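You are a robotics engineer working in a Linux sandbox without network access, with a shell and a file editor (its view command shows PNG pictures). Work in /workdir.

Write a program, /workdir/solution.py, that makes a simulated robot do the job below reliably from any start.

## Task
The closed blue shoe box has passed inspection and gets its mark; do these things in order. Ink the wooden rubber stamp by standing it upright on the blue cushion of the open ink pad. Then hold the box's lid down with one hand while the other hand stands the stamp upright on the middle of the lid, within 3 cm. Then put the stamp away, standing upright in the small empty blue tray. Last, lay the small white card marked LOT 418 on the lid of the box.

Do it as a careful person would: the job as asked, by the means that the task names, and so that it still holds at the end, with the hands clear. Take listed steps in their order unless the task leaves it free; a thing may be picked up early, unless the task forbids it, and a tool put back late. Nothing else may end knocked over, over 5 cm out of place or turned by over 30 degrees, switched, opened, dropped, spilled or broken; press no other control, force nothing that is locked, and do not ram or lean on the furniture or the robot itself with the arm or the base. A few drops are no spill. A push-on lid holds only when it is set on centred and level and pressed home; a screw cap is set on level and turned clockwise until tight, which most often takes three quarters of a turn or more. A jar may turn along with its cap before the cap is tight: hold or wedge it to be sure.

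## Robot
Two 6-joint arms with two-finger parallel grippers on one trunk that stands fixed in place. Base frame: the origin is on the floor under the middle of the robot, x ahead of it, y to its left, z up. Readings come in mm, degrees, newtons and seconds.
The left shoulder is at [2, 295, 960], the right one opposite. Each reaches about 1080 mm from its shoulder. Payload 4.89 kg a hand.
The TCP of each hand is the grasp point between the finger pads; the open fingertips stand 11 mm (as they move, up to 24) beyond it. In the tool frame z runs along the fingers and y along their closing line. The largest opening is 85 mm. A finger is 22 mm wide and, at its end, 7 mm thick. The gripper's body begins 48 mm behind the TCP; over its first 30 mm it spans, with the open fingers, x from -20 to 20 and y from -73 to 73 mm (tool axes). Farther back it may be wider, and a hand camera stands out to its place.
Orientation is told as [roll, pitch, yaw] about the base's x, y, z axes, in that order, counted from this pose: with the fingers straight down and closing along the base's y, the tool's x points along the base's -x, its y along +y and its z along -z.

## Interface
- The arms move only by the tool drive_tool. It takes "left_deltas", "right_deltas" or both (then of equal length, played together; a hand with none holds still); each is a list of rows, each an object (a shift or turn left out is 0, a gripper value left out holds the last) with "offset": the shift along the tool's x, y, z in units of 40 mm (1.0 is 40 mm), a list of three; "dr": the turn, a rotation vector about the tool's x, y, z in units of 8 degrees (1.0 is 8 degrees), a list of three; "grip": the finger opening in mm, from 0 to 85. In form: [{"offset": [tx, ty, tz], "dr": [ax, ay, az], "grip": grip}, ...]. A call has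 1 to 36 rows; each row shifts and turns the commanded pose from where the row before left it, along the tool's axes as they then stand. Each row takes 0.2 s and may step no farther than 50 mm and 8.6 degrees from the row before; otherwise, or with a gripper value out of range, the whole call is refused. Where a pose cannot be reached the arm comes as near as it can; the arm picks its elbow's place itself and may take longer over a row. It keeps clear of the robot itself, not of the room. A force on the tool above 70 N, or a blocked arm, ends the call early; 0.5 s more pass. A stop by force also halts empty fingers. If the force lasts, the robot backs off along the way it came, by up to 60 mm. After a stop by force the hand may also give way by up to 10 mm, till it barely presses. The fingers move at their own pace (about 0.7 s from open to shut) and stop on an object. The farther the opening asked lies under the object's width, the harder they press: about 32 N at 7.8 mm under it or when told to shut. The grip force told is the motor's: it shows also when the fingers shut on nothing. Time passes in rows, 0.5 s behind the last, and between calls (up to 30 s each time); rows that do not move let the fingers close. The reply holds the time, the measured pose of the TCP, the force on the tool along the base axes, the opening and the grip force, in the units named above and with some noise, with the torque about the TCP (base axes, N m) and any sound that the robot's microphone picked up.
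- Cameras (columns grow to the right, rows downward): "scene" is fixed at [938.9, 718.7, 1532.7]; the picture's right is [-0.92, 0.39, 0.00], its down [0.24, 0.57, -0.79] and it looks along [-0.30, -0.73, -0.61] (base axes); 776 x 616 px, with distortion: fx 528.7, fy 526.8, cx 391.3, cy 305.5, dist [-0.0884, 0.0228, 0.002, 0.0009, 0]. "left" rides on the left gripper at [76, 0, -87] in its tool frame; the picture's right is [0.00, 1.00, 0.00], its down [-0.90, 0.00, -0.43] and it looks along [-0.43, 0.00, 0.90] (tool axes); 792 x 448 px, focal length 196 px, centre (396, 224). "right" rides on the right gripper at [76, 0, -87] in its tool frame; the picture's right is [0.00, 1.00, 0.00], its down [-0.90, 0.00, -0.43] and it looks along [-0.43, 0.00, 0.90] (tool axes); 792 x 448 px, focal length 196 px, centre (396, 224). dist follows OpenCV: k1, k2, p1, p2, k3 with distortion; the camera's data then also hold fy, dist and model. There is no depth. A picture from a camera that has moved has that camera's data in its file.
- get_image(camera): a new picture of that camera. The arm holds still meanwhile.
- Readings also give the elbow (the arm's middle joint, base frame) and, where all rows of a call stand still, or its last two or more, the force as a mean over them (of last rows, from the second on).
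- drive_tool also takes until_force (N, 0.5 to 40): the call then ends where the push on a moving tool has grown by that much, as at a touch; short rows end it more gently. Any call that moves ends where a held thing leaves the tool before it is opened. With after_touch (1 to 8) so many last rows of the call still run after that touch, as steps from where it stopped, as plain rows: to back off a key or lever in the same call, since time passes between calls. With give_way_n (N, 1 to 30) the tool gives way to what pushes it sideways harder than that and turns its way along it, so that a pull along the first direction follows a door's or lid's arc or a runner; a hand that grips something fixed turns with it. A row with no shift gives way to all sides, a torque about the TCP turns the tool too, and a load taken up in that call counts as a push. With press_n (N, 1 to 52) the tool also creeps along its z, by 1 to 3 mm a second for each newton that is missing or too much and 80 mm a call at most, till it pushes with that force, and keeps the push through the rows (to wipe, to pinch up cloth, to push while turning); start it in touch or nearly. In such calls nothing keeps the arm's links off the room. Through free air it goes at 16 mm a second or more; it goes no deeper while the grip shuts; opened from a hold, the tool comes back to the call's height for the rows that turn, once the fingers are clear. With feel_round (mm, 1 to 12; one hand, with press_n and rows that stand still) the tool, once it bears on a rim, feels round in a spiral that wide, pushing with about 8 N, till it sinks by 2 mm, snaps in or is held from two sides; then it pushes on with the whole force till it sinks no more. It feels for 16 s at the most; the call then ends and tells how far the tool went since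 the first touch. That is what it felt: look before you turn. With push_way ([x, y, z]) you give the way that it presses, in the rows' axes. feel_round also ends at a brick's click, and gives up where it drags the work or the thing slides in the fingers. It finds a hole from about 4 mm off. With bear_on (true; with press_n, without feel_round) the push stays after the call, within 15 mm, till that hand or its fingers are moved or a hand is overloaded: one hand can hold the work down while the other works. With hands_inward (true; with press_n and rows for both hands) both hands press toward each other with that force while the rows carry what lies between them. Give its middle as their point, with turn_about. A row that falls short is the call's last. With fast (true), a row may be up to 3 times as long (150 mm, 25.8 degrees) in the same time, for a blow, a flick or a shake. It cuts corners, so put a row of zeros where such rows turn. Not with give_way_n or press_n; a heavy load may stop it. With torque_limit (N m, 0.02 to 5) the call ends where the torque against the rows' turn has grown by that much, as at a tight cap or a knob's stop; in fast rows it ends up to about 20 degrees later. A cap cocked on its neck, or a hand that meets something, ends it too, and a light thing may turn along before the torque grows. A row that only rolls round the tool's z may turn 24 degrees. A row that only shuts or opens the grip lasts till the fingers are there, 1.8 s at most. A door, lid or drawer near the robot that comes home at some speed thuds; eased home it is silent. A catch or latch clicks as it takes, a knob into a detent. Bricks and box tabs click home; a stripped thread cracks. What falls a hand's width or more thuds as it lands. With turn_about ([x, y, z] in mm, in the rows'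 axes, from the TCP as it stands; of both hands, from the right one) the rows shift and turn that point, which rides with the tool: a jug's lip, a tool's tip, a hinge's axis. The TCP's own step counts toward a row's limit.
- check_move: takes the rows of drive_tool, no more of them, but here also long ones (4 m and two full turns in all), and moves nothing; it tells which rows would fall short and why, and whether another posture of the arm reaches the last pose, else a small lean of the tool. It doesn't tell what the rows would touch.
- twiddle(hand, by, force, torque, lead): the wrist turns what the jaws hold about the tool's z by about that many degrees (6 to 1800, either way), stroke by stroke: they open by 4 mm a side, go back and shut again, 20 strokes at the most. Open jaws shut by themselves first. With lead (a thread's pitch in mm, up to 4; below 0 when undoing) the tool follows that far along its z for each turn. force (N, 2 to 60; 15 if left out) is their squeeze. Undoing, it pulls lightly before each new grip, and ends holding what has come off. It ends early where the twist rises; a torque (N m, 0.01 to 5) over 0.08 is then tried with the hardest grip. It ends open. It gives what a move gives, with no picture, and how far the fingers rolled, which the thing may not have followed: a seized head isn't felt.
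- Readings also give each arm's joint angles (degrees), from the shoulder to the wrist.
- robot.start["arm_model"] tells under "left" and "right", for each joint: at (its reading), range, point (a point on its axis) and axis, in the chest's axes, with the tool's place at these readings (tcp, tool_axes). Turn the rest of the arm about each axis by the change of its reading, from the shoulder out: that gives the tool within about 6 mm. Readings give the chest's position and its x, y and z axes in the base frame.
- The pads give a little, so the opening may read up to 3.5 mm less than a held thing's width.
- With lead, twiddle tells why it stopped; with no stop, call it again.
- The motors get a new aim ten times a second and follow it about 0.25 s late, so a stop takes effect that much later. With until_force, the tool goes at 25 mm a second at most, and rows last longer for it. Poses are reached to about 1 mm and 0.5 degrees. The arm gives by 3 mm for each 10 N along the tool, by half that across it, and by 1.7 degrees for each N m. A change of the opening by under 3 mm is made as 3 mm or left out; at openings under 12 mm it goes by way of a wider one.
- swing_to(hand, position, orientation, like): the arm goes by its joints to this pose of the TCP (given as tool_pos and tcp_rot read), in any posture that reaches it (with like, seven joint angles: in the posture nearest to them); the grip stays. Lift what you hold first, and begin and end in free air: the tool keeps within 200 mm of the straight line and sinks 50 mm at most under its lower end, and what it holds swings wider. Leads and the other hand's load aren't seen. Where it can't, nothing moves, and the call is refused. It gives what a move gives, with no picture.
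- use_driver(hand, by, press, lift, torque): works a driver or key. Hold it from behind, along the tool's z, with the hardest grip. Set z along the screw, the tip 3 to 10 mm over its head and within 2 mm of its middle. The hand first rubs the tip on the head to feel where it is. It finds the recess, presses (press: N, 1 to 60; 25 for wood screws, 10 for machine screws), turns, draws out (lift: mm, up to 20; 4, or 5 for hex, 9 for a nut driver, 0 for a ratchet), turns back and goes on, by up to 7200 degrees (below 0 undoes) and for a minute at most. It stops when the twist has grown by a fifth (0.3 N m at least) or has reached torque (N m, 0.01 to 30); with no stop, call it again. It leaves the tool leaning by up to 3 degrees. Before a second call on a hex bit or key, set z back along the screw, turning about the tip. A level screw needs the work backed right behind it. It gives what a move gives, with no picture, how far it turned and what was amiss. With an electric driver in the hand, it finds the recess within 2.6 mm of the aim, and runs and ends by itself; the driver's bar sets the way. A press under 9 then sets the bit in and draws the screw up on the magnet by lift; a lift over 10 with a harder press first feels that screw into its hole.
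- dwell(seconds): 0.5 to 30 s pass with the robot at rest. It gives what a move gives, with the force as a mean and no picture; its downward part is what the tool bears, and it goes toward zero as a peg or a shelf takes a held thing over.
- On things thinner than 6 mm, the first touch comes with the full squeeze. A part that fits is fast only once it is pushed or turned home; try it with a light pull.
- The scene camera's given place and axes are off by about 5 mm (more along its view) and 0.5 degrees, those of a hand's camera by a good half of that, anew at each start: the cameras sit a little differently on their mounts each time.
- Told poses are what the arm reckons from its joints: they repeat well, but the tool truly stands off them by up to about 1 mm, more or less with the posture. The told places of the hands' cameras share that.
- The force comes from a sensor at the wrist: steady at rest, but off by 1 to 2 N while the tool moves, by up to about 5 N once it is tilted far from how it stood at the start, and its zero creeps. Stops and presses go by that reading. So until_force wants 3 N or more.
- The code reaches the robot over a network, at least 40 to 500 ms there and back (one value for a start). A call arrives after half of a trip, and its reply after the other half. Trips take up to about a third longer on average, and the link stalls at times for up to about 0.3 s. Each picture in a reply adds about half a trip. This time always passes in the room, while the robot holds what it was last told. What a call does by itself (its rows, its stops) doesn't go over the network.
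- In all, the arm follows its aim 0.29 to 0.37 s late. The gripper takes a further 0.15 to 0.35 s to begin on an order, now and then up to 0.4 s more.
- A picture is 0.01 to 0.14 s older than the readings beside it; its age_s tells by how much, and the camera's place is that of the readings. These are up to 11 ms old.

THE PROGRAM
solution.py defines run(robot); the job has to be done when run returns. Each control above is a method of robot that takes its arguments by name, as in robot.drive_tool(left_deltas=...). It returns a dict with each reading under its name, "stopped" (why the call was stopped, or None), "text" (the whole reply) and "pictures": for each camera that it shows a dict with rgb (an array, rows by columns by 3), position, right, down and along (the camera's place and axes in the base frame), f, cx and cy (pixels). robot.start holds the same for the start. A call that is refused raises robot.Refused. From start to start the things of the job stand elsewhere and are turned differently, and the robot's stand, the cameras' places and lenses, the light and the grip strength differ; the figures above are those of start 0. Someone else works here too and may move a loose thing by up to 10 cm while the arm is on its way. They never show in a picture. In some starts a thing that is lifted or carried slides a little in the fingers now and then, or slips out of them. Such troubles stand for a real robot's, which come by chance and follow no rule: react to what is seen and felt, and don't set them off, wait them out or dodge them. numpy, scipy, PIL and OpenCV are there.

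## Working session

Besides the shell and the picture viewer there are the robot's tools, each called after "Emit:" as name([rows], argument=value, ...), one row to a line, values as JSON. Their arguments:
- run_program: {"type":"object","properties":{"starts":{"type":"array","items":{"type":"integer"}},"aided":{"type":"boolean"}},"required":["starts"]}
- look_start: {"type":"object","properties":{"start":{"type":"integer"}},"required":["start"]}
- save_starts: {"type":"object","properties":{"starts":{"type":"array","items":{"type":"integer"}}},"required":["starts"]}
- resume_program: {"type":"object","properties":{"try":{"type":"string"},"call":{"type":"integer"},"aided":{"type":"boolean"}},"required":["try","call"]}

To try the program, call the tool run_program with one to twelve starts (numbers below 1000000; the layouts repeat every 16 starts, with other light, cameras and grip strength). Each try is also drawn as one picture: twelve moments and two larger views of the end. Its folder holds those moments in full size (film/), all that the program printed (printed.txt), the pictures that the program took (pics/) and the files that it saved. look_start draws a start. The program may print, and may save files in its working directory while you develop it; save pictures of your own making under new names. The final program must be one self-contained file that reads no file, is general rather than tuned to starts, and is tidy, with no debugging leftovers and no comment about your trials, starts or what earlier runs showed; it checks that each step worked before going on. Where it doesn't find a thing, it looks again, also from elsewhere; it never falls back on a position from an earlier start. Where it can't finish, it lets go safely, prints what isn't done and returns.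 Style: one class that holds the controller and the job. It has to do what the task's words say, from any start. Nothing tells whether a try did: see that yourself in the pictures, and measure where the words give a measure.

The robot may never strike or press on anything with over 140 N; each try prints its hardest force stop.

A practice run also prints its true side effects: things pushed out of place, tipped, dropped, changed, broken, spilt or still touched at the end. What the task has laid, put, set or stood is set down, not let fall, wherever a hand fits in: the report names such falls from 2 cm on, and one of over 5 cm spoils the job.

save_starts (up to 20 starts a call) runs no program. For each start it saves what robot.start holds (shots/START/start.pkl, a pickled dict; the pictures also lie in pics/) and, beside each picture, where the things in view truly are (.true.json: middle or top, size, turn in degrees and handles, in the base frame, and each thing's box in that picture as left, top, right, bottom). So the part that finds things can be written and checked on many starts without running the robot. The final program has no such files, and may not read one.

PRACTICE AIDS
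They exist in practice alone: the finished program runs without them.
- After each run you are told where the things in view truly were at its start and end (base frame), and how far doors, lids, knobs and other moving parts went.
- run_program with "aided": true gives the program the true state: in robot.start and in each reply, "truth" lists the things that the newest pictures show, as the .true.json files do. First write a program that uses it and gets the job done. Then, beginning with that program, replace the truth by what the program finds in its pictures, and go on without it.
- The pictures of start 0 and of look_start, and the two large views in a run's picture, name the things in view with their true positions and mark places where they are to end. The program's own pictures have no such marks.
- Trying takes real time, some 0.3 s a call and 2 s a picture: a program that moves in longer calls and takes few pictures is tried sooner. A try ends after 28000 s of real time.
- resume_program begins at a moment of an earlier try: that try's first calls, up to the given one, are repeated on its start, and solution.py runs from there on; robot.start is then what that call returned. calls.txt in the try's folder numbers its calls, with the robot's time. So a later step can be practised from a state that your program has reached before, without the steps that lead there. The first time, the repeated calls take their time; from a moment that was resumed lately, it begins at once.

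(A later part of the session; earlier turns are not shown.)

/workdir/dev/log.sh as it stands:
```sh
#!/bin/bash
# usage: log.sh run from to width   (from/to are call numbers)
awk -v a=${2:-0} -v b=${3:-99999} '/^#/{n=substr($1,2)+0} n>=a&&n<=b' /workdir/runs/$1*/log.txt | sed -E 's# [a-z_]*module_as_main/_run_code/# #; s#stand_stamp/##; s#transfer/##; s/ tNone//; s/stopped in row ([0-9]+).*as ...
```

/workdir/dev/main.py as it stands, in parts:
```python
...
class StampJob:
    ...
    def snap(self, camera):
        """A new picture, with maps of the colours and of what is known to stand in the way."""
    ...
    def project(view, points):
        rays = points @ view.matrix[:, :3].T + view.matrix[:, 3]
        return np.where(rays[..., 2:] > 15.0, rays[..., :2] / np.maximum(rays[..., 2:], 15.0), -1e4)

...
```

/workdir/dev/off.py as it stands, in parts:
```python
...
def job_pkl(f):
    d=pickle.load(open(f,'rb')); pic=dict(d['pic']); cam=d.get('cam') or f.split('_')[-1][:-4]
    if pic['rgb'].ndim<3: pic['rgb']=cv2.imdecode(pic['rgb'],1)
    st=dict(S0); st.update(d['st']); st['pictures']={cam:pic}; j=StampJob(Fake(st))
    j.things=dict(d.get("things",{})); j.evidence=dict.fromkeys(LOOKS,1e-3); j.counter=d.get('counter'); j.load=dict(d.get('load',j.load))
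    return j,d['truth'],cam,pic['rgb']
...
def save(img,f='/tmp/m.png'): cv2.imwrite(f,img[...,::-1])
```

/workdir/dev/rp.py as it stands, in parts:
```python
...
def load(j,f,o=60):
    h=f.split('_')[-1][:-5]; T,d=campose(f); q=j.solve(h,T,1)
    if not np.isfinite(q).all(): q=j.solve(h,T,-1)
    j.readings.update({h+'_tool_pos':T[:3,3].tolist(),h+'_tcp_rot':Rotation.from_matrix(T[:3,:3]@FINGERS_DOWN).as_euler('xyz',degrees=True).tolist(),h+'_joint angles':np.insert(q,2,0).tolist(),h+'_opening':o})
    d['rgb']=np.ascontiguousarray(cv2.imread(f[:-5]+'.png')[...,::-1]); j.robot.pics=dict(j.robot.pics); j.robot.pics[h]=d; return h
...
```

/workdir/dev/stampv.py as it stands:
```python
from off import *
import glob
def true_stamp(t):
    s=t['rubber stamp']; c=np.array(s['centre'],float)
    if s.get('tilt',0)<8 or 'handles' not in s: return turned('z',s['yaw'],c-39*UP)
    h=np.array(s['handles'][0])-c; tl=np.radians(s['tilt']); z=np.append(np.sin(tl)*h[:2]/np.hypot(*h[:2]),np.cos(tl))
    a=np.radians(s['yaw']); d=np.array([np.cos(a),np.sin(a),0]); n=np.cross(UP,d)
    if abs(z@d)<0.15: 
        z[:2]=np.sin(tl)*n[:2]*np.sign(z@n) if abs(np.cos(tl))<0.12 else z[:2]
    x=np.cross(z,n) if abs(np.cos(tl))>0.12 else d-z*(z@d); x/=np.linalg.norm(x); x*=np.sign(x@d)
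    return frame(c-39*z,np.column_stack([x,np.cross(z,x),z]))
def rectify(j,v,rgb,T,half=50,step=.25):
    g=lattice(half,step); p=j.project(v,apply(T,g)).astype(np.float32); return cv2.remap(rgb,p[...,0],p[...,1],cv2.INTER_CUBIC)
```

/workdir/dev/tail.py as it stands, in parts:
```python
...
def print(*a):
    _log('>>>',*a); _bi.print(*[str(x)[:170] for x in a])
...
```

Emit:
run_program(starts=[49,51,52,53,54,55,56,57], aided=true)

```text
start 49: the program ran to its end; ended at 340 s after 165 calls; force stops 0; side effects: stamp is still touched; picture: runs/015_start49/film.png
truly, at the start (base frame, mm): rubber stamp middle [814.0, 200.0, 899.0], turned 0.0 degrees; ink pad top [945.0, 52.0, 874.0], turned -41.0 degrees; box lid middle [777.0, -208.0, 972.0], turned 172.0 degrees; sachet tray top [953.0, 357.0, 863.0], turned 135.0 degrees; inspection card middle [676.0, 143.0, 860.0], turned -20.0 degrees
truly, at the end (base frame, mm): rubber stamp middle [718.0, -4.0, 973.0], turned 73.0 degrees; ink pad top [945.0, 52.0, 874.0], turned -41.0 degrees; box lid middle [776.0, -210.0, 972.0], turned 172.0 degrees; sachet tray top [953.0, 357.0, 863.0], turned 135.0 degrees; inspection card middle [676.0, 143.0, 860.0], turned -20.0 degrees; shoe box middle [776.0, -210.0, 923.0], turned 172.0 degrees; ink pad middle [969.0, 79.0, 868.0], turned -41.0 degrees; sponge middle [1070.0, -120.0, 876.0]; sachet tray middle [953.0, 357.0, 875.0], turned -135.0 degrees
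truly, parts that move: spray bottle trigger turns from 0 (shut) to 20 (open) degrees: -0 at the start, -0 to -0 on the way, -0 at the end
tray: TEST DROP left at [873.0, 263.0, 907.0]
pad: TEST DROP left at [903.0, 150.0, 923.0]
box: TEST DROP left at [873.0, -60.0, 992.0]
box: the left hand met no support at the expected height
box: the left hand met no support at the expected height
box: the left hand met no support at the expected height
box: the left hand met no support at the expected height
box: the left hand met no support at the expected height
box: the left hand met no support at the expected height
box: the left hand met no support at the expected height
FAILED 2 box
truth: ['box lid 219mm tilt0', 'sachet tray 4mm tilt0', 'sachet tray 4mm tilt0', 'sachet tray 4mm tilt0', 'sachet tray 4mm tilt0', 'sachet tray 4mm tilt0', 'ink pad 1mm tilt0']

start 51: the program ran to its end; ended at 754 s after 361 calls; force stops 0; side effects: none; picture: runs/015_start51/film.png
truly, at the start (base frame, mm): rubber stamp middle [732.0, 31.0, 899.0], turned 0.0 degrees; ink pad top [936.0, 3.0, 874.0], turned -62.0 degrees; box lid middle [884.0, -306.0, 972.0], turned -93.0 degrees; sachet tray top [801.0, 263.0, 863.0], turned 57.0 degrees; inspection card middle [804.0, 17.0, 860.0], turned 91.0 degrees; sachet tray middle [801.0, 263.0, 875.0], turned 147.0 degrees
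truly, at the end (base frame, mm): rubber stamp middle [805.0, 265.0, 903.0], turned 108.0 degrees; ink pad top [936.0, 4.0, 874.0], turned -62.0 degrees; box lid middle [885.0, -308.0, 972.0], turned -93.0 degrees; sachet tray top [801.0, 263.0, 863.0], turned 57.0 degrees; inspection card middle [803.0, 14.0, 860.0], turned 89.0 degrees; sachet tray middle [801.0, 263.0, 875.0], turned 147.0 degrees; ink pad middle [968.0, 21.0, 868.0], turned -62.0 degrees; top packing bench drawer middle [906.0, 550.0, 738.0], slid to 0.0 (shut 0.0, open 495.0)
truly, parts that move: spray bottle trigger turns from 0 (shut) to 20 (open) degrees: -0 at the start, -0 to -0 on the way, -0 at the end; left bench cupboard door turns from 0 (shut) to 108 (open) degrees: 0 at the start, 0 to 0 on the way, 0 at the end; top packing bench drawer slides from 0 (shut) to 495 (open) mm: 0 at the start, 0 to 0 on the way, 0 at the end; second packing bench drawer slides from 0 (shut) to 495 (open) mm: 0 at the start, 0 to 0 on the way, 0 at the end
tray: TEST DROP left at [754.0, 115.0, 907.0]
pad: TEST DROP left at [850.0, 139.0, 919.0]
box: TEST DROP right at [928.0, -47.0, 956.0]
box: the stamp is not where it was seen
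box: the stamp is not where it was seen
box: the stamp is not where it was seen
box: the stamp is not where it was seen
box: the stamp is not where it was seen
tray: TEST DROP right at [868.0, -197.0, 1014.0]
tray: the stamp is not where it was seen
pad: TEST DROP left at [868.0, 144.0, 920.0]
tray: TEST DROP left at [935.0, 19.0, 900.0]
all recovered
truth: ['sachet tray 165mm tilt0', 'sachet tray 4mm tilt0', 'sachet tray 166mm tilt0', 'ink pad 3mm tilt0', 'box lid 1mm tilt0', 'sachet tray 5mm tilt0', 'sachet tray 166mm tilt

start 52: the program ran to its end; ended at 93 s after 48 calls; force stops 0; side effects: stamp tipped; stamp was dropped, not set down; picture: runs/015_start52/film.png
truly, at the start (base frame, mm): rubber stamp middle [711.0, 104.0, 899.0], turned 0.0 degrees; ink pad top [818.0, 1.0, 874.0], turned -114.0 degrees; box lid middle [749.0, -276.0, 972.0], turned -168.0 degrees; sachet tray top [979.0, 254.0, 863.0], turned 19.0 degrees; inspection card middle [684.0, -39.0, 860.0], turned 115.0 degrees; shoe box middle [749.0, -276.0, 923.0], turned -168.0 degrees
truly, at the end (base frame, mm): rubber stamp middle [1001.0, 199.0, 886.0], turned -168.0 degrees; ink pad top [818.0, 1.0, 874.0], turned -114.0 degrees; box lid middle [749.0, -276.0, 972.0], turned -168.0 degrees; sachet tray top [979.0, 253.0, 863.0], turned 19.0 degrees; inspection card middle [684.0, -39.0, 860.0], turned 115.0 degrees; sachet tray middle [979.0, 253.0, 875.0], turned 109.0 degrees; ink pad middle [851.0, -14.0, 868.0], turned -114.0 degrees; sponge middle [1020.0, -170.0, 876.0]; spray bottle middle [1140.0, -140.0, 995.0], turned -90.0 degrees; shoe box middle [749.0, -276.0, 923.0], turned -168.0 degrees; test card middle [1120.0, 520.0, 862.0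], turned -80.0 degrees
truly, parts that move: spray bottle trigger turns from 0 (shut) to 20 (open) degrees: -0 at the start, -0 to -0 on the way, -0 at the end; top packing bench drawer slides from 0 (shut) to 495 (open) mm: 0 at the start, 0 to 0 on the way, 0 at the end
tray: TEST DROP left at [961.0, 223.0, 909.0]
tray: the fallen stamp is out of reach
tray: the fallen stamp is out of reach
tray: the fallen stamp is out of reach
tray: the fallen stamp is out of reach
tray: the fallen stamp is out of reach
tray: the fallen stamp is out of reach
tray: the fallen stamp is out of reach
FAILED 0 tray

start 53: the program ran to its end; ended at 526 s after 249 calls; force stops 0; side effects: stamp was dropped, not set down; picture: runs/015_start53/film.png
truly, at the start (base frame, mm): rubber stamp middle [808.0, 171.0, 899.0], turned 0.0 degrees; ink pad top [927.0, 135.0, 874.0], turned -177.0 degrees; box lid middle [750.0, -327.0, 972.0], turned 102.0 degrees; sachet tray top [1036.0, 319.0, 863.0], turned 45.0 degrees; inspection card middle [748.0, -23.0, 860.0], turned 56.0 degrees; shoe box middle [750.0, -327.0, 923.0], turned 102.0 degrees
truly, at the end (base frame, mm): rubber stamp middle [875.0, -166.0, 899.0], turned 23.0 degrees; ink pad top [927.0, 135.0, 874.0], turned -177.0 degrees; box lid middle [750.0, -327.0, 972.0], turned 102.0 degrees; sachet tray top [1036.0, 319.0, 863.0], turned 45.0 degrees; inspection card middle [748.0, -23.0, 860.0], turned 56.0 degrees; shoe box middle [750.0, -327.0, 923.0], turned 102.0 degrees; sponge middle [1070.0, -170.0, 876.0]; nail brush middle [1090.0, -320.0, 877.0], turned -100.0 degrees; ink pad middle [929.0, 99.0, 868.0], turned -177.0 degrees; spray bottle middle [1190.0, -140.0, 995.0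], turned -90.0 degrees; spray bottle trigger middle [1190.0, -103.0, 1085.0], turned to -0.0 degrees (shut 0.0, open 20.0)
truly, parts that move: spray bottle trigger turns from 0 (shut) to 20 (open) degrees: -0 at the start, -0 to -0 on the way, -0 at the end; top packing bench drawer slides from 0 (shut) to 495 (open) mm: 0 at the start, 0 to 0 on the way, 0 at the end; left bench cupboard door turns from 0 (shut) to 108 (open) degrees: 0 at the start, 0 to 0 on the way, 0 at the end
tray: TEST DROP left at [861.0, 204.0, 907.0]
pad: TEST DROP left at [960.0, 251.0, 916.0]
box: TEST DROP left at [846.0, -77.0, 898.0]
tray: TEST DROP left at [853.0, -96.0, 960.0]
tray: the stamp does not get within reach of its place
tray: the stamp does not get within reach of its place
tray: the stamp does not get within reach of its place
tray: the stamp does not get within reach of its place
tray: the stamp does not get within reach of its place
tray: the stamp does not get within reach of its place
tray: the stamp does not get within reach of its place
FAILED 3 tray
truth: ['ink pad 204mm tilt108', 'ink pad 205mm tilt0', 'sachet tray 2mm tilt0', 'ink pad 1mm tilt0', 'box lid 8mm tilt0']

start 54: the program ran to its end; ended at 1396 s after 579 calls; force stops 0; side effects: stamp tipped; stamp was dropped, not set down; picture: runs/015_start54/film.png
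truly, at the start (base frame, mm): rubber stamp middle [784.0, 163.0, 899.0], turned 0.0 degrees; ink pad top [899.0, 16.0, 874.0], turned -10.0 degrees; box lid middle [722.0, -229.0, 972.0], turned 27.0 degrees; sachet tray top [1013.0, 398.0, 863.0], turned 91.0 degrees; inspection card middle [730.0, 59.0, 860.0], turned -163.0 degrees; shoe box middle [722.0, -229.0, 923.0], turned 27.0 degrees
truly, at the end (base frame, mm): rubber stamp middle [1039.0, 261.0, 882.0], turned -157.0 degrees; ink pad top [899.0, 16.0, 874.0], turned -10.0 degrees; box lid middle [722.0, -229.0, 972.0], turned 27.0 degrees; sachet tray top [1013.0, 398.0, 863.0], turned 92.0 degrees; inspection card middle [730.0, 59.0, 860.0], turned -163.0 degrees; shoe box middle [722.0, -229.0, 923.0], turned 27.0 degrees; nail brush middle [1040.0, -270.0, 877.0], turned -100.0 degrees; tissue paper middle [780.0, -610.0, 860.0], its own corners [[605.0, -476.0, 860.0], [615.0, -756.0, 860.0], [955.0, -744.0, 860.0], [945.0, -464.0, 860.0]], 100% lying open; sponge middle [1020.0, -120.0, 876.0]; ink pad middle [905.0, 52.0, 868.0], turned -10.0 degrees; spray bottle trigger middle [1140.0, -53.0, 1085.0], turned to -0.0 degrees (shut 0.0, open 20.0); spray bottle middle [1140.0, -90.0, 995.0], turned -90.0 degrees; stained hang tag middle [1000.0, -710.0, 860.0], turned -40.0 degrees
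truly, parts that move: spray bottle trigger turns from 0 (shut) to 20 (open) degrees: -0 at the start, -0 to -0 on the way, -0 at the end; second packing bench drawer slides from 0 (shut) to 495 (open) mm: 0 at the start, 0 to 0 on the way, 0 at the end
tray: TEST DROP left at [961.0, 344.0, 906.0]
pad: TEST DROP left at [949.0, 179.0, 903.0]
box: TEST DROP left at [888.0, 6.0, 897.0]
box: the stamp is not where it was seen
tray: TEST DROP left at [826.0, 2.0, 907.0]
pad: TEST DROP left at [918.0, 211.0, 919.0]
pad: not found: stamp
pad: not found: stamp
pad: not found: stamp
pad: not found: stamp
pad: not found: stamp
pad: not found: stamp
pad: not found: stamp
FAILED 4 pad
truth: ['ink pad 294mm tilt0', 'sachet tray 4mm tilt0', 'ink pad 2mm tilt0', 'box lid 4mm tilt0', 'ink pad 295mm tilt0', 'sachet tray 1mm tilt0']

start 55: the program ran to its end; ended at 673 s after 302 calls; force stops 0; side effects: none; picture: runs/015_start55/film.png
truly, at the start (base frame, mm): rubber stamp middle [776.0, 102.0, 899.0], turned 0.0 degrees; ink pad top [888.0, 40.0, 874.0], turned -168.0 degrees; box lid middle [710.0, -366.0, 972.0], turned -136.0 degrees; sachet tray top [979.0, 275.0, 863.0], turned -17.0 degrees; inspection card middle [717.0, -91.0, 860.0], turned 160.0 degrees; shoe box middle [710.0, -366.0, 923.0], turned -136.0 degrees
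truly, at the end (base frame, mm): rubber stamp middle [936.0, 278.0, 903.0], turned 23.0 degrees; ink pad top [888.0, 38.0, 874.0], turned -168.0 degrees; box lid middle [710.0, -366.0, 972.0], turned -136.0 degrees; sachet tray top [935.0, 277.0, 863.0], turned -15.0 degrees; inspection card middle [717.0, -91.0, 860.0], turned 160.0 degrees; sachet tray middle [935.0, 277.0, 875.0], turned 75.0 degrees; ink pad middle [896.0, 3.0, 868.0], turned -168.0 degrees; test card middle [1120.0, 470.0, 862.0], turned -80.0 degrees; shoe box middle [710.0, -366.0, 923.0], turned -136.0 degrees
truly, parts that move: top packing bench drawer slides from 0 (shut) to 495 (open) mm: 0 at the start, 0 to 0 on the way, 0 at the end; spray bottle trigger turns from 0 (shut) to 20 (open) degrees: -0 at the start, -0 to -0 on the way, -0 at the end; second packing bench drawer slides from 0 (shut) to 495 (open) mm: 0 at the start, 0 to 0 on the way, 0 at the end; left bench cupboard door turns from 0 (shut) to 108 (open) degrees: 0 at the start, 0 to 0 on the way, 0 at the end
tray: TEST DROP left at [901.0, 210.0, 906.0]
pad: TEST DROP left at [872.0, 159.0, 919.0]
box: TEST DROP left at [749.0, -253.0, 1015.0]
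tray: TEST DROP left at [897.0, 167.0, 906.0]
pad: TEST DROP left at [913.0, 160.0, 906.0]
tray: TEST DROP left at [905.0, 123.0, 907.0]
all recovered
truth: ['ink pad 217mm tilt108', 'ink pad 217mm tilt0', 'sachet tray 4mm tilt0', 'ink pad 1mm tilt0', 'box lid 2mm tilt0', 'ink pad 220mm tilt89', 'ink pad 220mm tilt0', 'sachet

start 56: the program ran to its end; ended at 894 s after 401 calls; force stops 0; side effects: ink pad was pushed out of place; picture: runs/015_start56/film.png
truly, at the start (base frame, mm): rubber stamp middle [723.0, 59.0, 899.0], turned 0.0 degrees; ink pad top [888.0, 15.0, 874.0], turned -121.0 degrees; box lid middle [799.0, -236.0, 972.0], turned 171.0 degrees; sachet tray top [776.0, 258.0, 863.0], turned 150.0 degrees; inspection card middle [630.0, -23.0, 860.0], turned 109.0 degrees; shoe box middle [799.0, -236.0, 923.0], turned 171.0 degrees
truly, at the end (base frame, mm): rubber stamp middle [773.0, 258.0, 903.0], turned -26.0 degrees; ink pad top [908.0, 81.0, 874.0], turned -89.0 degrees; box lid middle [799.0, -236.0, 972.0], turned 171.0 degrees; sachet tray top [770.0, 251.0, 863.0], turned 155.0 degrees; inspection card middle [630.0, -23.0, 860.0], turned 109.0 degrees; sachet tray middle [770.0, 251.0, 875.0], turned -115.0 degrees; ink pad middle [944.0, 82.0, 868.0], turned -89.0 degrees; shoe box middle [799.0, -236.0, 923.0], turned 171.0 degrees
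truly, parts that move: spray bottle trigger turns from 0 (shut) to 20 (open) degrees: -0 at the start, -0 to -0 on the way, -0 at the end; left bench cupboard door turns from 0 (shut) to 108 (open) degrees: 0 at the start, 0 to 0 on the way, 0 at the end
tray: TEST DROP left at [744.0, 145.0, 908.0]
tray: the stamp is not where it was seen
pad: TEST DROP left at [797.0, 130.0, 918.0]
box: TEST DROP right at [883.0, -21.0, 1007.0]
box: the stamp does not get within reach of its place
tray: TEST DROP right at [789.0, 1.0, 925.0]
pad: TEST DROP left at [798.0, 226.0, 912.0]
tray: TEST DROP left at [882.0, 149.0, 907.0]
all recovered
truth: ['sachet tray 175mm tilt0', 'sachet tray 5mm tilt0', 'sachet tray 179mm tilt89', 'sachet tray 174mm tilt0', 'sachet tray 174mm tilt0', 'sachet tray 174mm tilt0', 'sachet

start 57: the program ran to its end; ended at 1007 s after 416 calls; force stops 0; side effects: sachet tray was pushed out of place; picture: runs/015_start57/film.png
truly, at the start (base frame, mm): rubber stamp middle [712.0, 118.0, 899.0], turned 0.0 degrees; ink pad top [837.0, 51.0, 874.0], turned -96.0 degrees; box lid middle [710.0, -260.0, 972.0], turned -120.0 degrees; sachet tray top [812.0, 357.0, 864.0], turned -21.0 degrees; inspection card middle [641.0, 235.0, 860.0], turned 98.0 degrees
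truly, at the end (base frame, mm): rubber stamp middle [858.0, 377.0, 903.0], turned -155.0 degrees; ink pad top [837.0, 51.0, 874.0], turned -96.0 degrees; box lid middle [710.0, -260.0, 972.0], turned -120.0 degrees; sachet tray top [859.0, 379.0, 863.0], turned -9.0 degrees; inspection card middle [641.0, 235.0, 860.0], turned 98.0 degrees; sachet tray middle [859.0, 379.0, 875.0], turned 81.0 degrees; test card middle [1120.0, 570.0, 862.0], turned -80.0 degrees; ink pad middle [873.0, 47.0, 868.0], turned -96.0 degrees; shoe box middle [710.0, -260.0, 923.0], turned -120.0 degrees
truly, parts that move: spray bottle trigger turns from 0 (shut) to 20 (open) degrees: -0 at the start, -0 to -0 on the way, -0 at the end; top packing bench drawer slides from 0 (shut) to 495 (open) mm: 0 at the start, 0 to 0 on the way, 0 at the end
tray: TEST DROP left at [788.0, 303.0, 907.0]
pad: TEST DROP left at [811.0, 347.0, 908.0]
box: TEST DROP right at [830.0, 32.0, 898.0]
tray: TEST DROP left at [731.0, -136.0, 1014.0]
pad: TEST DROP left at [803.0, 299.0, 911.0]
solution.py:412: UserWarning: Gimbal lock detected. Setting third angle to zero since it is not possible to uniquely determine all angles.
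  hand, tool, shift = self.plan_nudge()
pad: the stamp does not get within reach of its place
pad: the stamp does not get within reach of its place
pad: the stamp does not get within reach of its place
pad: the fingers met something on their way to the knob
tray: TEST DROP left at [844.0, 102.0, 907.0]
all recovered
truth: ['sachet tray 6mm tilt0', 'ink pad 3mm tilt0', 'box lid 3mm tilt0', 'sachet tray 5mm tilt0', 'ink pad 135mm tilt89', 'ink pad 173mm tilt0', 'ink pad 5mm tilt0', 'ink pad
```

```bash
cd /workdir/dev; cat > sh.sh <<'EOF'
#!/bin/bash
# compact log: sh.sh run from to
/workdir/dev/log.sh $1 $2 $3 400 | sed -E 's#/dropping##g; s#(box|tray|pad|detector) (d\([^)]*\)|\[[^]]*\] -?[0-9]+);? ?##g; s# q\[[^]]*\]##; s# t[0-9.]+ # #; s#[a-z_]*/([a-z_]+/[a-z_]+)#\1#g' | grep -v -E "^#[0-9]+ [a-z_/]+ (left|right|scene) $" | cut -c1-${4:-150}
EOF
chmod +x sh.sh; awk '/^#/{n=$1} /^>>>/{print n,$0}' ../runs/015_start49/log.txt | cut -c1-100; ./sh.sh 015_start49 100 145
```

```text
#19 >>> tray: TEST DROP left at [873.0, 263.0, 907.0]
#79 >>> pad: TEST DROP left at [903.0, 150.0, 923.0]
#110 >>> box: TEST DROP left at [873.0, -60.0, 992.0]
#135 >>> box: the left hand met no support at the expected height
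#140 >>> box: the left hand met no support at the expected height
#145 >>> box: the left hand met no support at the expected height
#150 >>> box: the left hand met no support at the expected height
#155 >>> box: the left hand met no support at the expected height
#160 >>> box: the left hand met no support at the expected height
#165 >>> box: the left hand met no support at the expected height
#165 >>> FAILED 2 box
#165 >>> truth: ['box lid 219mm tilt0', 'sachet tray 4mm tilt0', 'sachet tray 4mm tilt0', 'sachet tr
     look 0.2s stamp d(-0,-2,-2deg) true[944,53,913]
#101 pick_stamp/glide  l 3r p[929.5,75.4,963.9] F[-0.7,0.1,-0.9] o62.0 
#102 pick_stamp/glide  l 6r p[943.5,51.1,935.3] F[-0.7,0.3,-0.7] o62.0 
     look 0.2s stamp d(0,-2,-2deg) true[944,53,913]
#104 pick_stamp/set_fingers  l 2r p[943.5,51.2,935.7] F[-0.4,0,-0.5] o30.0 
#105 pick_stamp/glide  l 5r p[943.6,51,959.9] F[-0.5,-0.2,-1.6] o30.0 
#106 carry_stamp/lower_stamp/travel  l 14r p[873,-59.1,1053.6] F[-0.5,-0.3,-1.3] o30.0 
#107 lower_stamp/travel/set_fingers  l 2r p[873,-59,1054.1] F[-0.5,0,-1] o50.4  heard: thud
#108 carry_stamp/lower_stamp/travel  
#109 lower_stamp/travel  l 2r p[865.9,-43.4,1071.6] F[-0.1,-0.2,-0.7] o50.4 
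#110 lower_stamp/travel/set_fingers  l 2r p[865.8,-43.4,1071.6] F[-0.2,-0.4,-0.7] o0.0 
>>> box: TEST DROP left at [873,-60,992]
     look 0.2s 
     look 0.5s stamp d(127,-217,84deg) true[776,-47,876] tilt89 up-0.3
#113 survey/look_closer/viewpoints  r 12r p[804.4,-283.9,1141.3] F[-1.6,0.3,-0.7] o85.2 
     look 0.1s 
#115 survey/viewpoints  l 10r p[746.2,148.8,1178.3] F[0.1,-0.7,-0.6] o0.0 
     look 0.4s stamp d(1,-3,-1deg) true[776,-47,876] tilt89 up0.0
#117 survey/viewpoints  r 11r p[722.8,-6.1,1157.6] F[-1.5,0.3,-2.1] o85.2 
     look 0.2s stamp d(1,0,-0deg) true[776,-47,876] tilt89 up0.0
#119 survey/look_closer/viewpoints  l 11r p[752.6,61,982] F[-0.4,0.5,-0.1] o0.0 
     look 0.5s stamp d(-1,-2,-0deg) true[776,-47,876] tilt89 up0.0
     plan_transfer 1.6s ('left','counter',[-60,155,180])
#121 park/travel  r 14r p[500.4,-300,1209.5] F[-1,-0.3,0.1] o85.2 
#122 pick_stamp/travel/set_fingers  l 2r p[752.4,61.1,982.2] F[-0.4,0.6,-0.2] o46.0 
#123 pick_stamp/travel  l 5r p[739.4,-3.4,952.1] F[-0.1,0.4,-0.2] o46.0 
     look 0.2s stamp d(-1,-2,-0deg) true[776,-47,876] tilt89 up0.0
#125 pick_stamp/glide  l 3r p[745.8,-14.4,924.8] F[-0.3,0,0.2] o46.0 
#126 pick_stamp/feel  l 15r p[754.1,-29,889.5] F[-0.3,0.2,-0.2] o46.0 
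     look 0.2s stamp d(-0,-2,-0deg) true[776,-47,876] tilt89 up0.0
#128 pick_stamp/set_fingers  l 2r p[754.1,-29.1,889] F[-0.2,0.1,-0.2] o31.2 
#129 pick_stamp/glide  l 5r p[754.1,-29.1,912.5] F[-0.3,-0.2,-1.2] o31.2 
#130 carry_stamp/lower_stamp/travel  l 36r p[706.4,2.5,977.6] F[-0.5,-0.7,-1.4] o31.2 
#131 carry_stamp/lower_stamp/travel  l 5r p[706.4,3.9,952] F[-0.9,-0.5,-1.1] o31.2 
#132 carry_stamp/lower_stamp/travel  l 1r p[706.4,3.9,952.3] F[-0.7,-0.4,-1.2] o31.2 
#133 lower_stamp/touch_down/glide  l 2r p[706.3,4.1,948.8] F[-0.9,-0.4,-1.4] o31.2 
#134 lower_stamp/touch_down/feel  l 13r p[705.8,2.8,913] F[-0.5,-0.2,-1.2] o17.2 
#135 lower_stamp/touch_down/glide  l 8r p[707,3.6,968.7] F[-1.1,-0.7,-1.7] o17.2 
>>> box: the left hand met no support at the expected height
#136 carry_stamp/lower_stamp/travel  l 2r p[705.7,3.8,951.9] F[-1,-0.3,-1.3] o17.2 
#137 carry_stamp/lower_stamp/travel  l 1r p[706.5,3.6,953] F[-1,-0.4,-1.4] o17.2 
#138 lower_stamp/touch_down/glide  l 2r p[705.3,3.5,948.6] F[-0.9,-0.5,-1.4] o17.2 
#139 lower_stamp/touch_down/feel  l 13r p[706.9,3.7,912.4] F[-0.5,-0.2,-1.2] o17.2 
#140 lower_stamp/touch_down/glide  l 8r p[706.6,3.8,968.5] F[-0.6,-0.6,-1.9] o17.2 
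>>> box: the left hand met no support at the expected height
#141 carry_stamp/lower_stamp/travel  l 2r p[706.5,3.5,952.5] F[-0.8,-0.6,-1.3] o17.2 
#142 carry_stamp/lower_stamp/travel  l 1r p[706.6,3.9,952.5] F[-0.7,-0.3,-1.2] o17.2 
#143 lower_stamp/touch_down/glide  l 2r p[706.5,3.7,948.1] F[-0.4,-0.5,-1.5] o17.2 
#144 lower_stamp/touch_down/feel  l 13r p[705.8,3.1,912.7] F[-1.1,-0.5,-1.3] o17.2 
#145 lower_stamp/touch_down/glide  l 8r p[706,3.9,967.9] F[-0.6,-0.2,-1.7] o17.2 
>>> box: the left hand met no support at the expected height
```

```bash
cd /workdir/dev; cat > moves.py <<'EOF'
import pickle,glob,sys,numpy as np
for run in sys.argv[1:]:
    last={}
    for f in sorted(glob.glob(f'../runs/{run}/c*.pkl')):
        t=pickle.load(open(f,'rb'))['truth']
        for n in('box lid','ink pad','sachet tray'):
            if n in t:
                p=np.array([*t[n].get('top',t[n].get('centre'))[:2],t[n]['yaw']])
                if n in last and np.abs(p-last[n]).max()>3: s=t['rubber stamp']; print(run,f.split('/')[-1][:4],n,(p-last[n]).tolist(),'stamp',s['centre'],s.get('tilt'))
                last[n]=p
EOF
./py moves.py 015_start55 015_start56 015_start57
```

```text
015_start55 c033 sachet tray [-45.0, 2.0, 1.0] stamp [947.0, 242.0, 886.0] 108
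015_start56 c150 ink pad [3.0, 5.0, 2.0] stamp [938.0, 86.0, 879.0] 100
015_start56 c162 ink pad [15.0, 23.0, 14.0] stamp [935.0, 115.0, 876.0] 89
015_start56 c170 ink pad [0.0, 5.0, 0.0] stamp [932.0, 122.0, 876.0] 89
015_start56 c178 ink pad [1.0, 12.0, 6.0] stamp [931.0, 134.0, 876.0] 89
015_start56 c186 ink pad [1.0, 22.0, 10.0] stamp [928.0, 161.0, 876.0] 89
015_start56 c308 sachet tray [-6.0, -7.0, 5.0] stamp [790.0, -1.0, 899.0] 0
015_start57 c189 sachet tray [25.0, 7.0, 10.0] stamp [810.0, 301.0, 880.0] 89
015_start57 c309 sachet tray [13.0, 13.0, -3.0] stamp [835.0, 318.0, 880.0] 89
```

```bash
cd /workdir/dev; ./sh.sh 015_start55 19 34; echo; ./sh.sh 015_start56 136 172; echo; ./sh.sh 015_start57 176 190
```

```text
#19 survey/look_closer/viewpoints  l 3r p[888.1,213.2,1013.3] F[0.9,0.6,-0.5] o0.0 
     look 0.5s stamp d(-1,1,-0deg) true[990,238,886] tilt108 up-0.3
     see_card 0.6s False m-/- 
     see_card 0.7s False m-/- 
#24 spot_card/find_card/viewpoints  l 16r p[473.7,49.9,1007.7] F[1.5,0.5,-0.5] o0.0 
     see_card 0.7s True m-/-/.92/- card d(1,1,0deg) true[717,-91,860] edge 578.2 over -83.7
     plan_transfer 3.0s None
     plan_nudge 0.2s ('left',[-15,150,-0],[-56,0,0])
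#26 nudge_stamp/travel  l 33r p[1057.5,246.9,966.5] F[0.5,0.5,-0.3] o0.0 
     look 0.1s stamp d(-1,-1,-0deg) true[990,238,886] tilt108 up-0.3
#28 nudge_stamp/feel  l 24r p[1057.6,245.6,897] F[0.7,0.7,0] o0.0 
#29 nudge_stamp/feel  l 20r p[1001.8,245.4,896.8] F[1,0.1,0] o0.0 
#30 nudge_stamp/glide  l 2r p[1009.8,244.8,897.2] F[0.4,0.4,-0.4] o0.0 
#31 nudge_stamp/glide  l 9r p[1009.6,244.8,966.6] F[0.4,0.4,-0.9] o0.0 
#32 look_closer/viewpoints  l 30r p[888.2,210.5,1013.5] F[0.9,0.2,-0.3] o0.0 
     look 0.5s stamp d(-0,1,-1deg) true[947,242,886] tilt108 up-0.3
     plan_transfer 0.5s ('left','counter',[0,170,0])
#34 pick_stamp/travel/set_fingers  l 2r p[888.3,210.6,1013.5] F[0.6,0.1,-0.3] o46.0 

#136 park/travel  l 18r p[499.7,299.6,1210.7] F[-0.2,0.1,0.2] o62.3 
#137 pick_stamp/travel/set_fingers  r 2r p[500.5,-300.5,1208.5] F[0.4,1.5,-0.4] o62.3 
#138 pick_stamp/travel  r 18r p[880.2,-20.5,993.1] F[0.7,1.3,0.9] o62.3 
     look 0.2s stamp d(1,0,1deg) true[895,16,913]
#140 pick_stamp/glide  r 3r p[888.8,-5.2,968.6] F[0.5,1.7,0.9] o62.3 
#141 pick_stamp/glide  r 6r p[896.7,15.8,936.3] F[0.6,2.1,0.8] o62.3 
     look 0.2s stamp d(2,0,2deg) true[895,16,913]
#143 pick_stamp/set_fingers  r 2r p[896.7,15.7,936.5] F[0.7,2.3,1.1] o30.7 
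#144 pick_stamp/glide  r 5r p[896.2,15.4,960.4] F[0.9,1.6,0] o30.7 
#145 carry_stamp/lower_stamp/travel  r 10r p[882.4,-21.9,1069.8] F[0.6,1.6,-0.2] o30.7 
#146 lower_stamp/travel/set_fingers  r 2r p[882.7,-22.1,1069.5] F[0.6,1.4,0.2] o50.5  heard: thud
#147 carry_stamp/lower_stamp/travel  
#148 lower_stamp/travel  r 2r p[877.4,-35.6,1089.2] F[0.5,1.4,0.2] o50.5 
#149 lower_stamp/travel/set_fingers  r 2r p[877.3,-35.5,1089.3] F[0.4,1.4,0.2] o0.0 
>>> box: TEST DROP right at [883,-21,1007]
     look 0.4s stamp d(5,-3,-85deg) true[938,86,879] tilt100 up-0.3
#151 survey/look_closer/viewpoints  l 16r p[839,86.3,1010.4] F[-0.3,0.7,0.7] o62.3 
     look 0.4s stamp d(3,1,-3deg) true[938,86,879] tilt100 up0.0
     plan_transfer 0.4s None
     plan_nudge 0.8s ('left',[0,150,180],[10,55,0])
#153 nudge_stamp/park/travel  r 17r p[499.3,-298.1,1212] F[0.4,1.1,-0.2] o0.0 
#154 nudge_stamp/travel/set_fingers  l 2r p[839,86.8,1010.5] F[0.1,0.1,0.5] o0.0 
#155 nudge_stamp/travel  l 6r p[947.9,22.7,963.3] F[-0.5,0.2,0.6] o0.0 
     look 0.2s stamp d(-3,4,-3deg) true[938,86,879] tilt100 up0.0
#157 nudge_stamp/feel  l 24r p[948.2,23.6,892.8] F[0.1,0.8,0] o0.0 
#158 nudge_stamp/feel  l 20r p[957,74.2,892.5] F[0,0.2,0.4] o0.0 TOUCH19
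#159 nudge_stamp/glide  l 2r p[955.7,66.6,893] F[-0.6,0.6,0.4] o0.0 
#160 nudge_stamp/glide  l 9r p[955.7,66.2,963.1] F[-0.4,0,0.1] o0.0 
#161 look_closer/viewpoints  l 6r p[831.2,94.3,1000.8] F[-0.3,0.6,0.3] o0.0 
     look 0.4s stamp d(2,3,-1deg) true[935,115,876] tilt89 up0.0
     plan_transfer 0.4s None
     plan_nudge 0.3s ('left',[0,150,180],[-8,43,0])
#163 nudge_stamp/travel  l 6r p[960.3,67.3,963.1] F[-0.9,0.2,0.4] o0.0 
     look 0.1s stamp d(-3,3,1deg) true[935,115,876] tilt89 up0.0
#165 nudge_stamp/feel  l 24r p[960.2,67.5,894.1] F[-0.4,0.6,1.1] o0.0 
#166 nudge_stamp/feel  l 16r p[957.8,81.9,894.2] F[-0.1,0.6,0.9] o0.0 TOUCH8
#167 nudge_stamp/glide  l 2r p[959.3,73.7,894.2] F[0.3,0.4,0.6] o0.0 
#168 nudge_stamp/glide  l 9r p[959.2,73.5,964.3] F[-0.2,0.7,0.3] o0.0 
#169 look_closer/viewpoints  l 6r p[828.9,123.2,1000.1] F[-0.2,0.2,0.3] o0.0 
     look 0.4s stamp d(2,2,-0deg) true[932,122,876] tilt89 up0.0
     plan_transfer 0.5s None
     plan_nudge 0.3s ('left',[-15,160,0],[-8,43,0])
#171 nudge_stamp/travel  l 32r p[961,74.3,964.1] F[-0.4,0.4,0.3] o0.0 
     look 0.1s stamp d(3,-1,-1deg) true[932,122,876] tilt89 up0.0

#176 survey/look_closer/viewpoints  l 9r p[766.2,302.8,1035.6] F[-0.5,0.1,-0.2] o0.0 
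     look 0.5s stamp d(-3,-1,-1deg) true[774,301,880] tilt89 up0.0
     see_card 0.7s True m.57/- card d(-6,-3,-1deg) true[641,235,860] edge 573.6 over -24.2
#179 spot_card/find_card/viewpoints  l 12r p[458.5,277.5,1009.3] F[0.5,-0.4,-1.4] o0.0 
     see_card 1.0s True m.92/-/.93/.93 card d(-3,-1,-0deg) true[641,235,860] edge 575.4 over -25.4
     plan_transfer 2.8s None
     plan_nudge 0.8s ('left',[150,170,0],[53,19,0])
#181 nudge_stamp/park/travel  r 13r p[499,-299.3,1212.2] F[0.2,0.9,0.1] o62.4 
#182 nudge_stamp/travel  l 13r p[696.1,288.9,966.1] F[-0.8,-0.1,-0.2] o0.0 
     look 0.1s stamp d(1,0,-0deg) true[774,301,880] tilt89 up0.0
#184 nudge_stamp/feel  l 24r p[695.9,289,896.3] F[0.1,-0.1,0.1] o0.0 
#185 nudge_stamp/feel  l 20r p[747.4,308.6,896.4] F[-1.4,-0.2,-0.1] o0.0 
#186 nudge_stamp/glide  l 2r p[740.7,305.8,896.8] F[-0.5,-0.2,0.4] o0.0 
#187 nudge_stamp/glide  l 9r p[740.7,305.6,966.4] F[-0.4,-0.4,-0.4] o0.0 
#188 look_closer/viewpoints  l 5r p[762.2,306,1034.7] F[-0.2,-0.1,-0.6] o0.0 
     look 0.5s stamp d(-2,-1,-1deg) true[810,301,880] tilt89 up0.0
     plan_transfer 0.9s None
     plan_nudge 1.1s ('left',[150,180,0],[10,55,0])
#190 nudge_stamp/travel  l 4r p[776.3,249.7,964] F[-0.6,0.9,-0.6] o0.0 
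```

```bash
cd /workdir/dev; cat > pv.py <<'EOF'
"""pv.py RUN:call ... -> crops around the true stamp"""
from stampv import *
ims=[]
for a in sys.argv[1:]:
    run,n=a.split(':'); f=min(glob.glob(f'../runs/{run}/c*_[lr]*.pkl'),key=lambda f:abs(int(f.split('/c')[-1][:3])-int(n)-.1))
    j,t,cam,rgb=job_pkl(f); v=j.snap(cam); c=np.array(t['rubber stamp']['centre'],float)
    px=j.project(v,c); rad=196*130/(c@v.matrix[2,:3]+v.matrix[2,3]); z=160/rad
    im=cv2.warpAffine(rgb,np.array([[z,0,160-z*px[0]],[0,z,160-z*px[1]]]),(320,320),flags=cv2.INTER_CUBIC)
    cv2.putText(im,f"{run[-2:]}:{f.split('/c')[-1][:3]} tilt{t['rubber stamp'].get('tilt')}",(2,14),0,.5,(255,255,0)); ims.append(im)
ims+=[ims[0]*0]*(-len(ims)%4)
save(np.vstack([np.hstack(ims[i:i+4]) for i in range(0,len(ims),4)]))
EOF
./py pv.py 015_start55:22 015_start55:33 015_start56:142 015_start56:152 015_start56:164 015_start57:180 015_start57:191 015_start57:300 015_start52:22 015_start53:200 015_start54:330 015_start54:350
```

```text
(no output)
```

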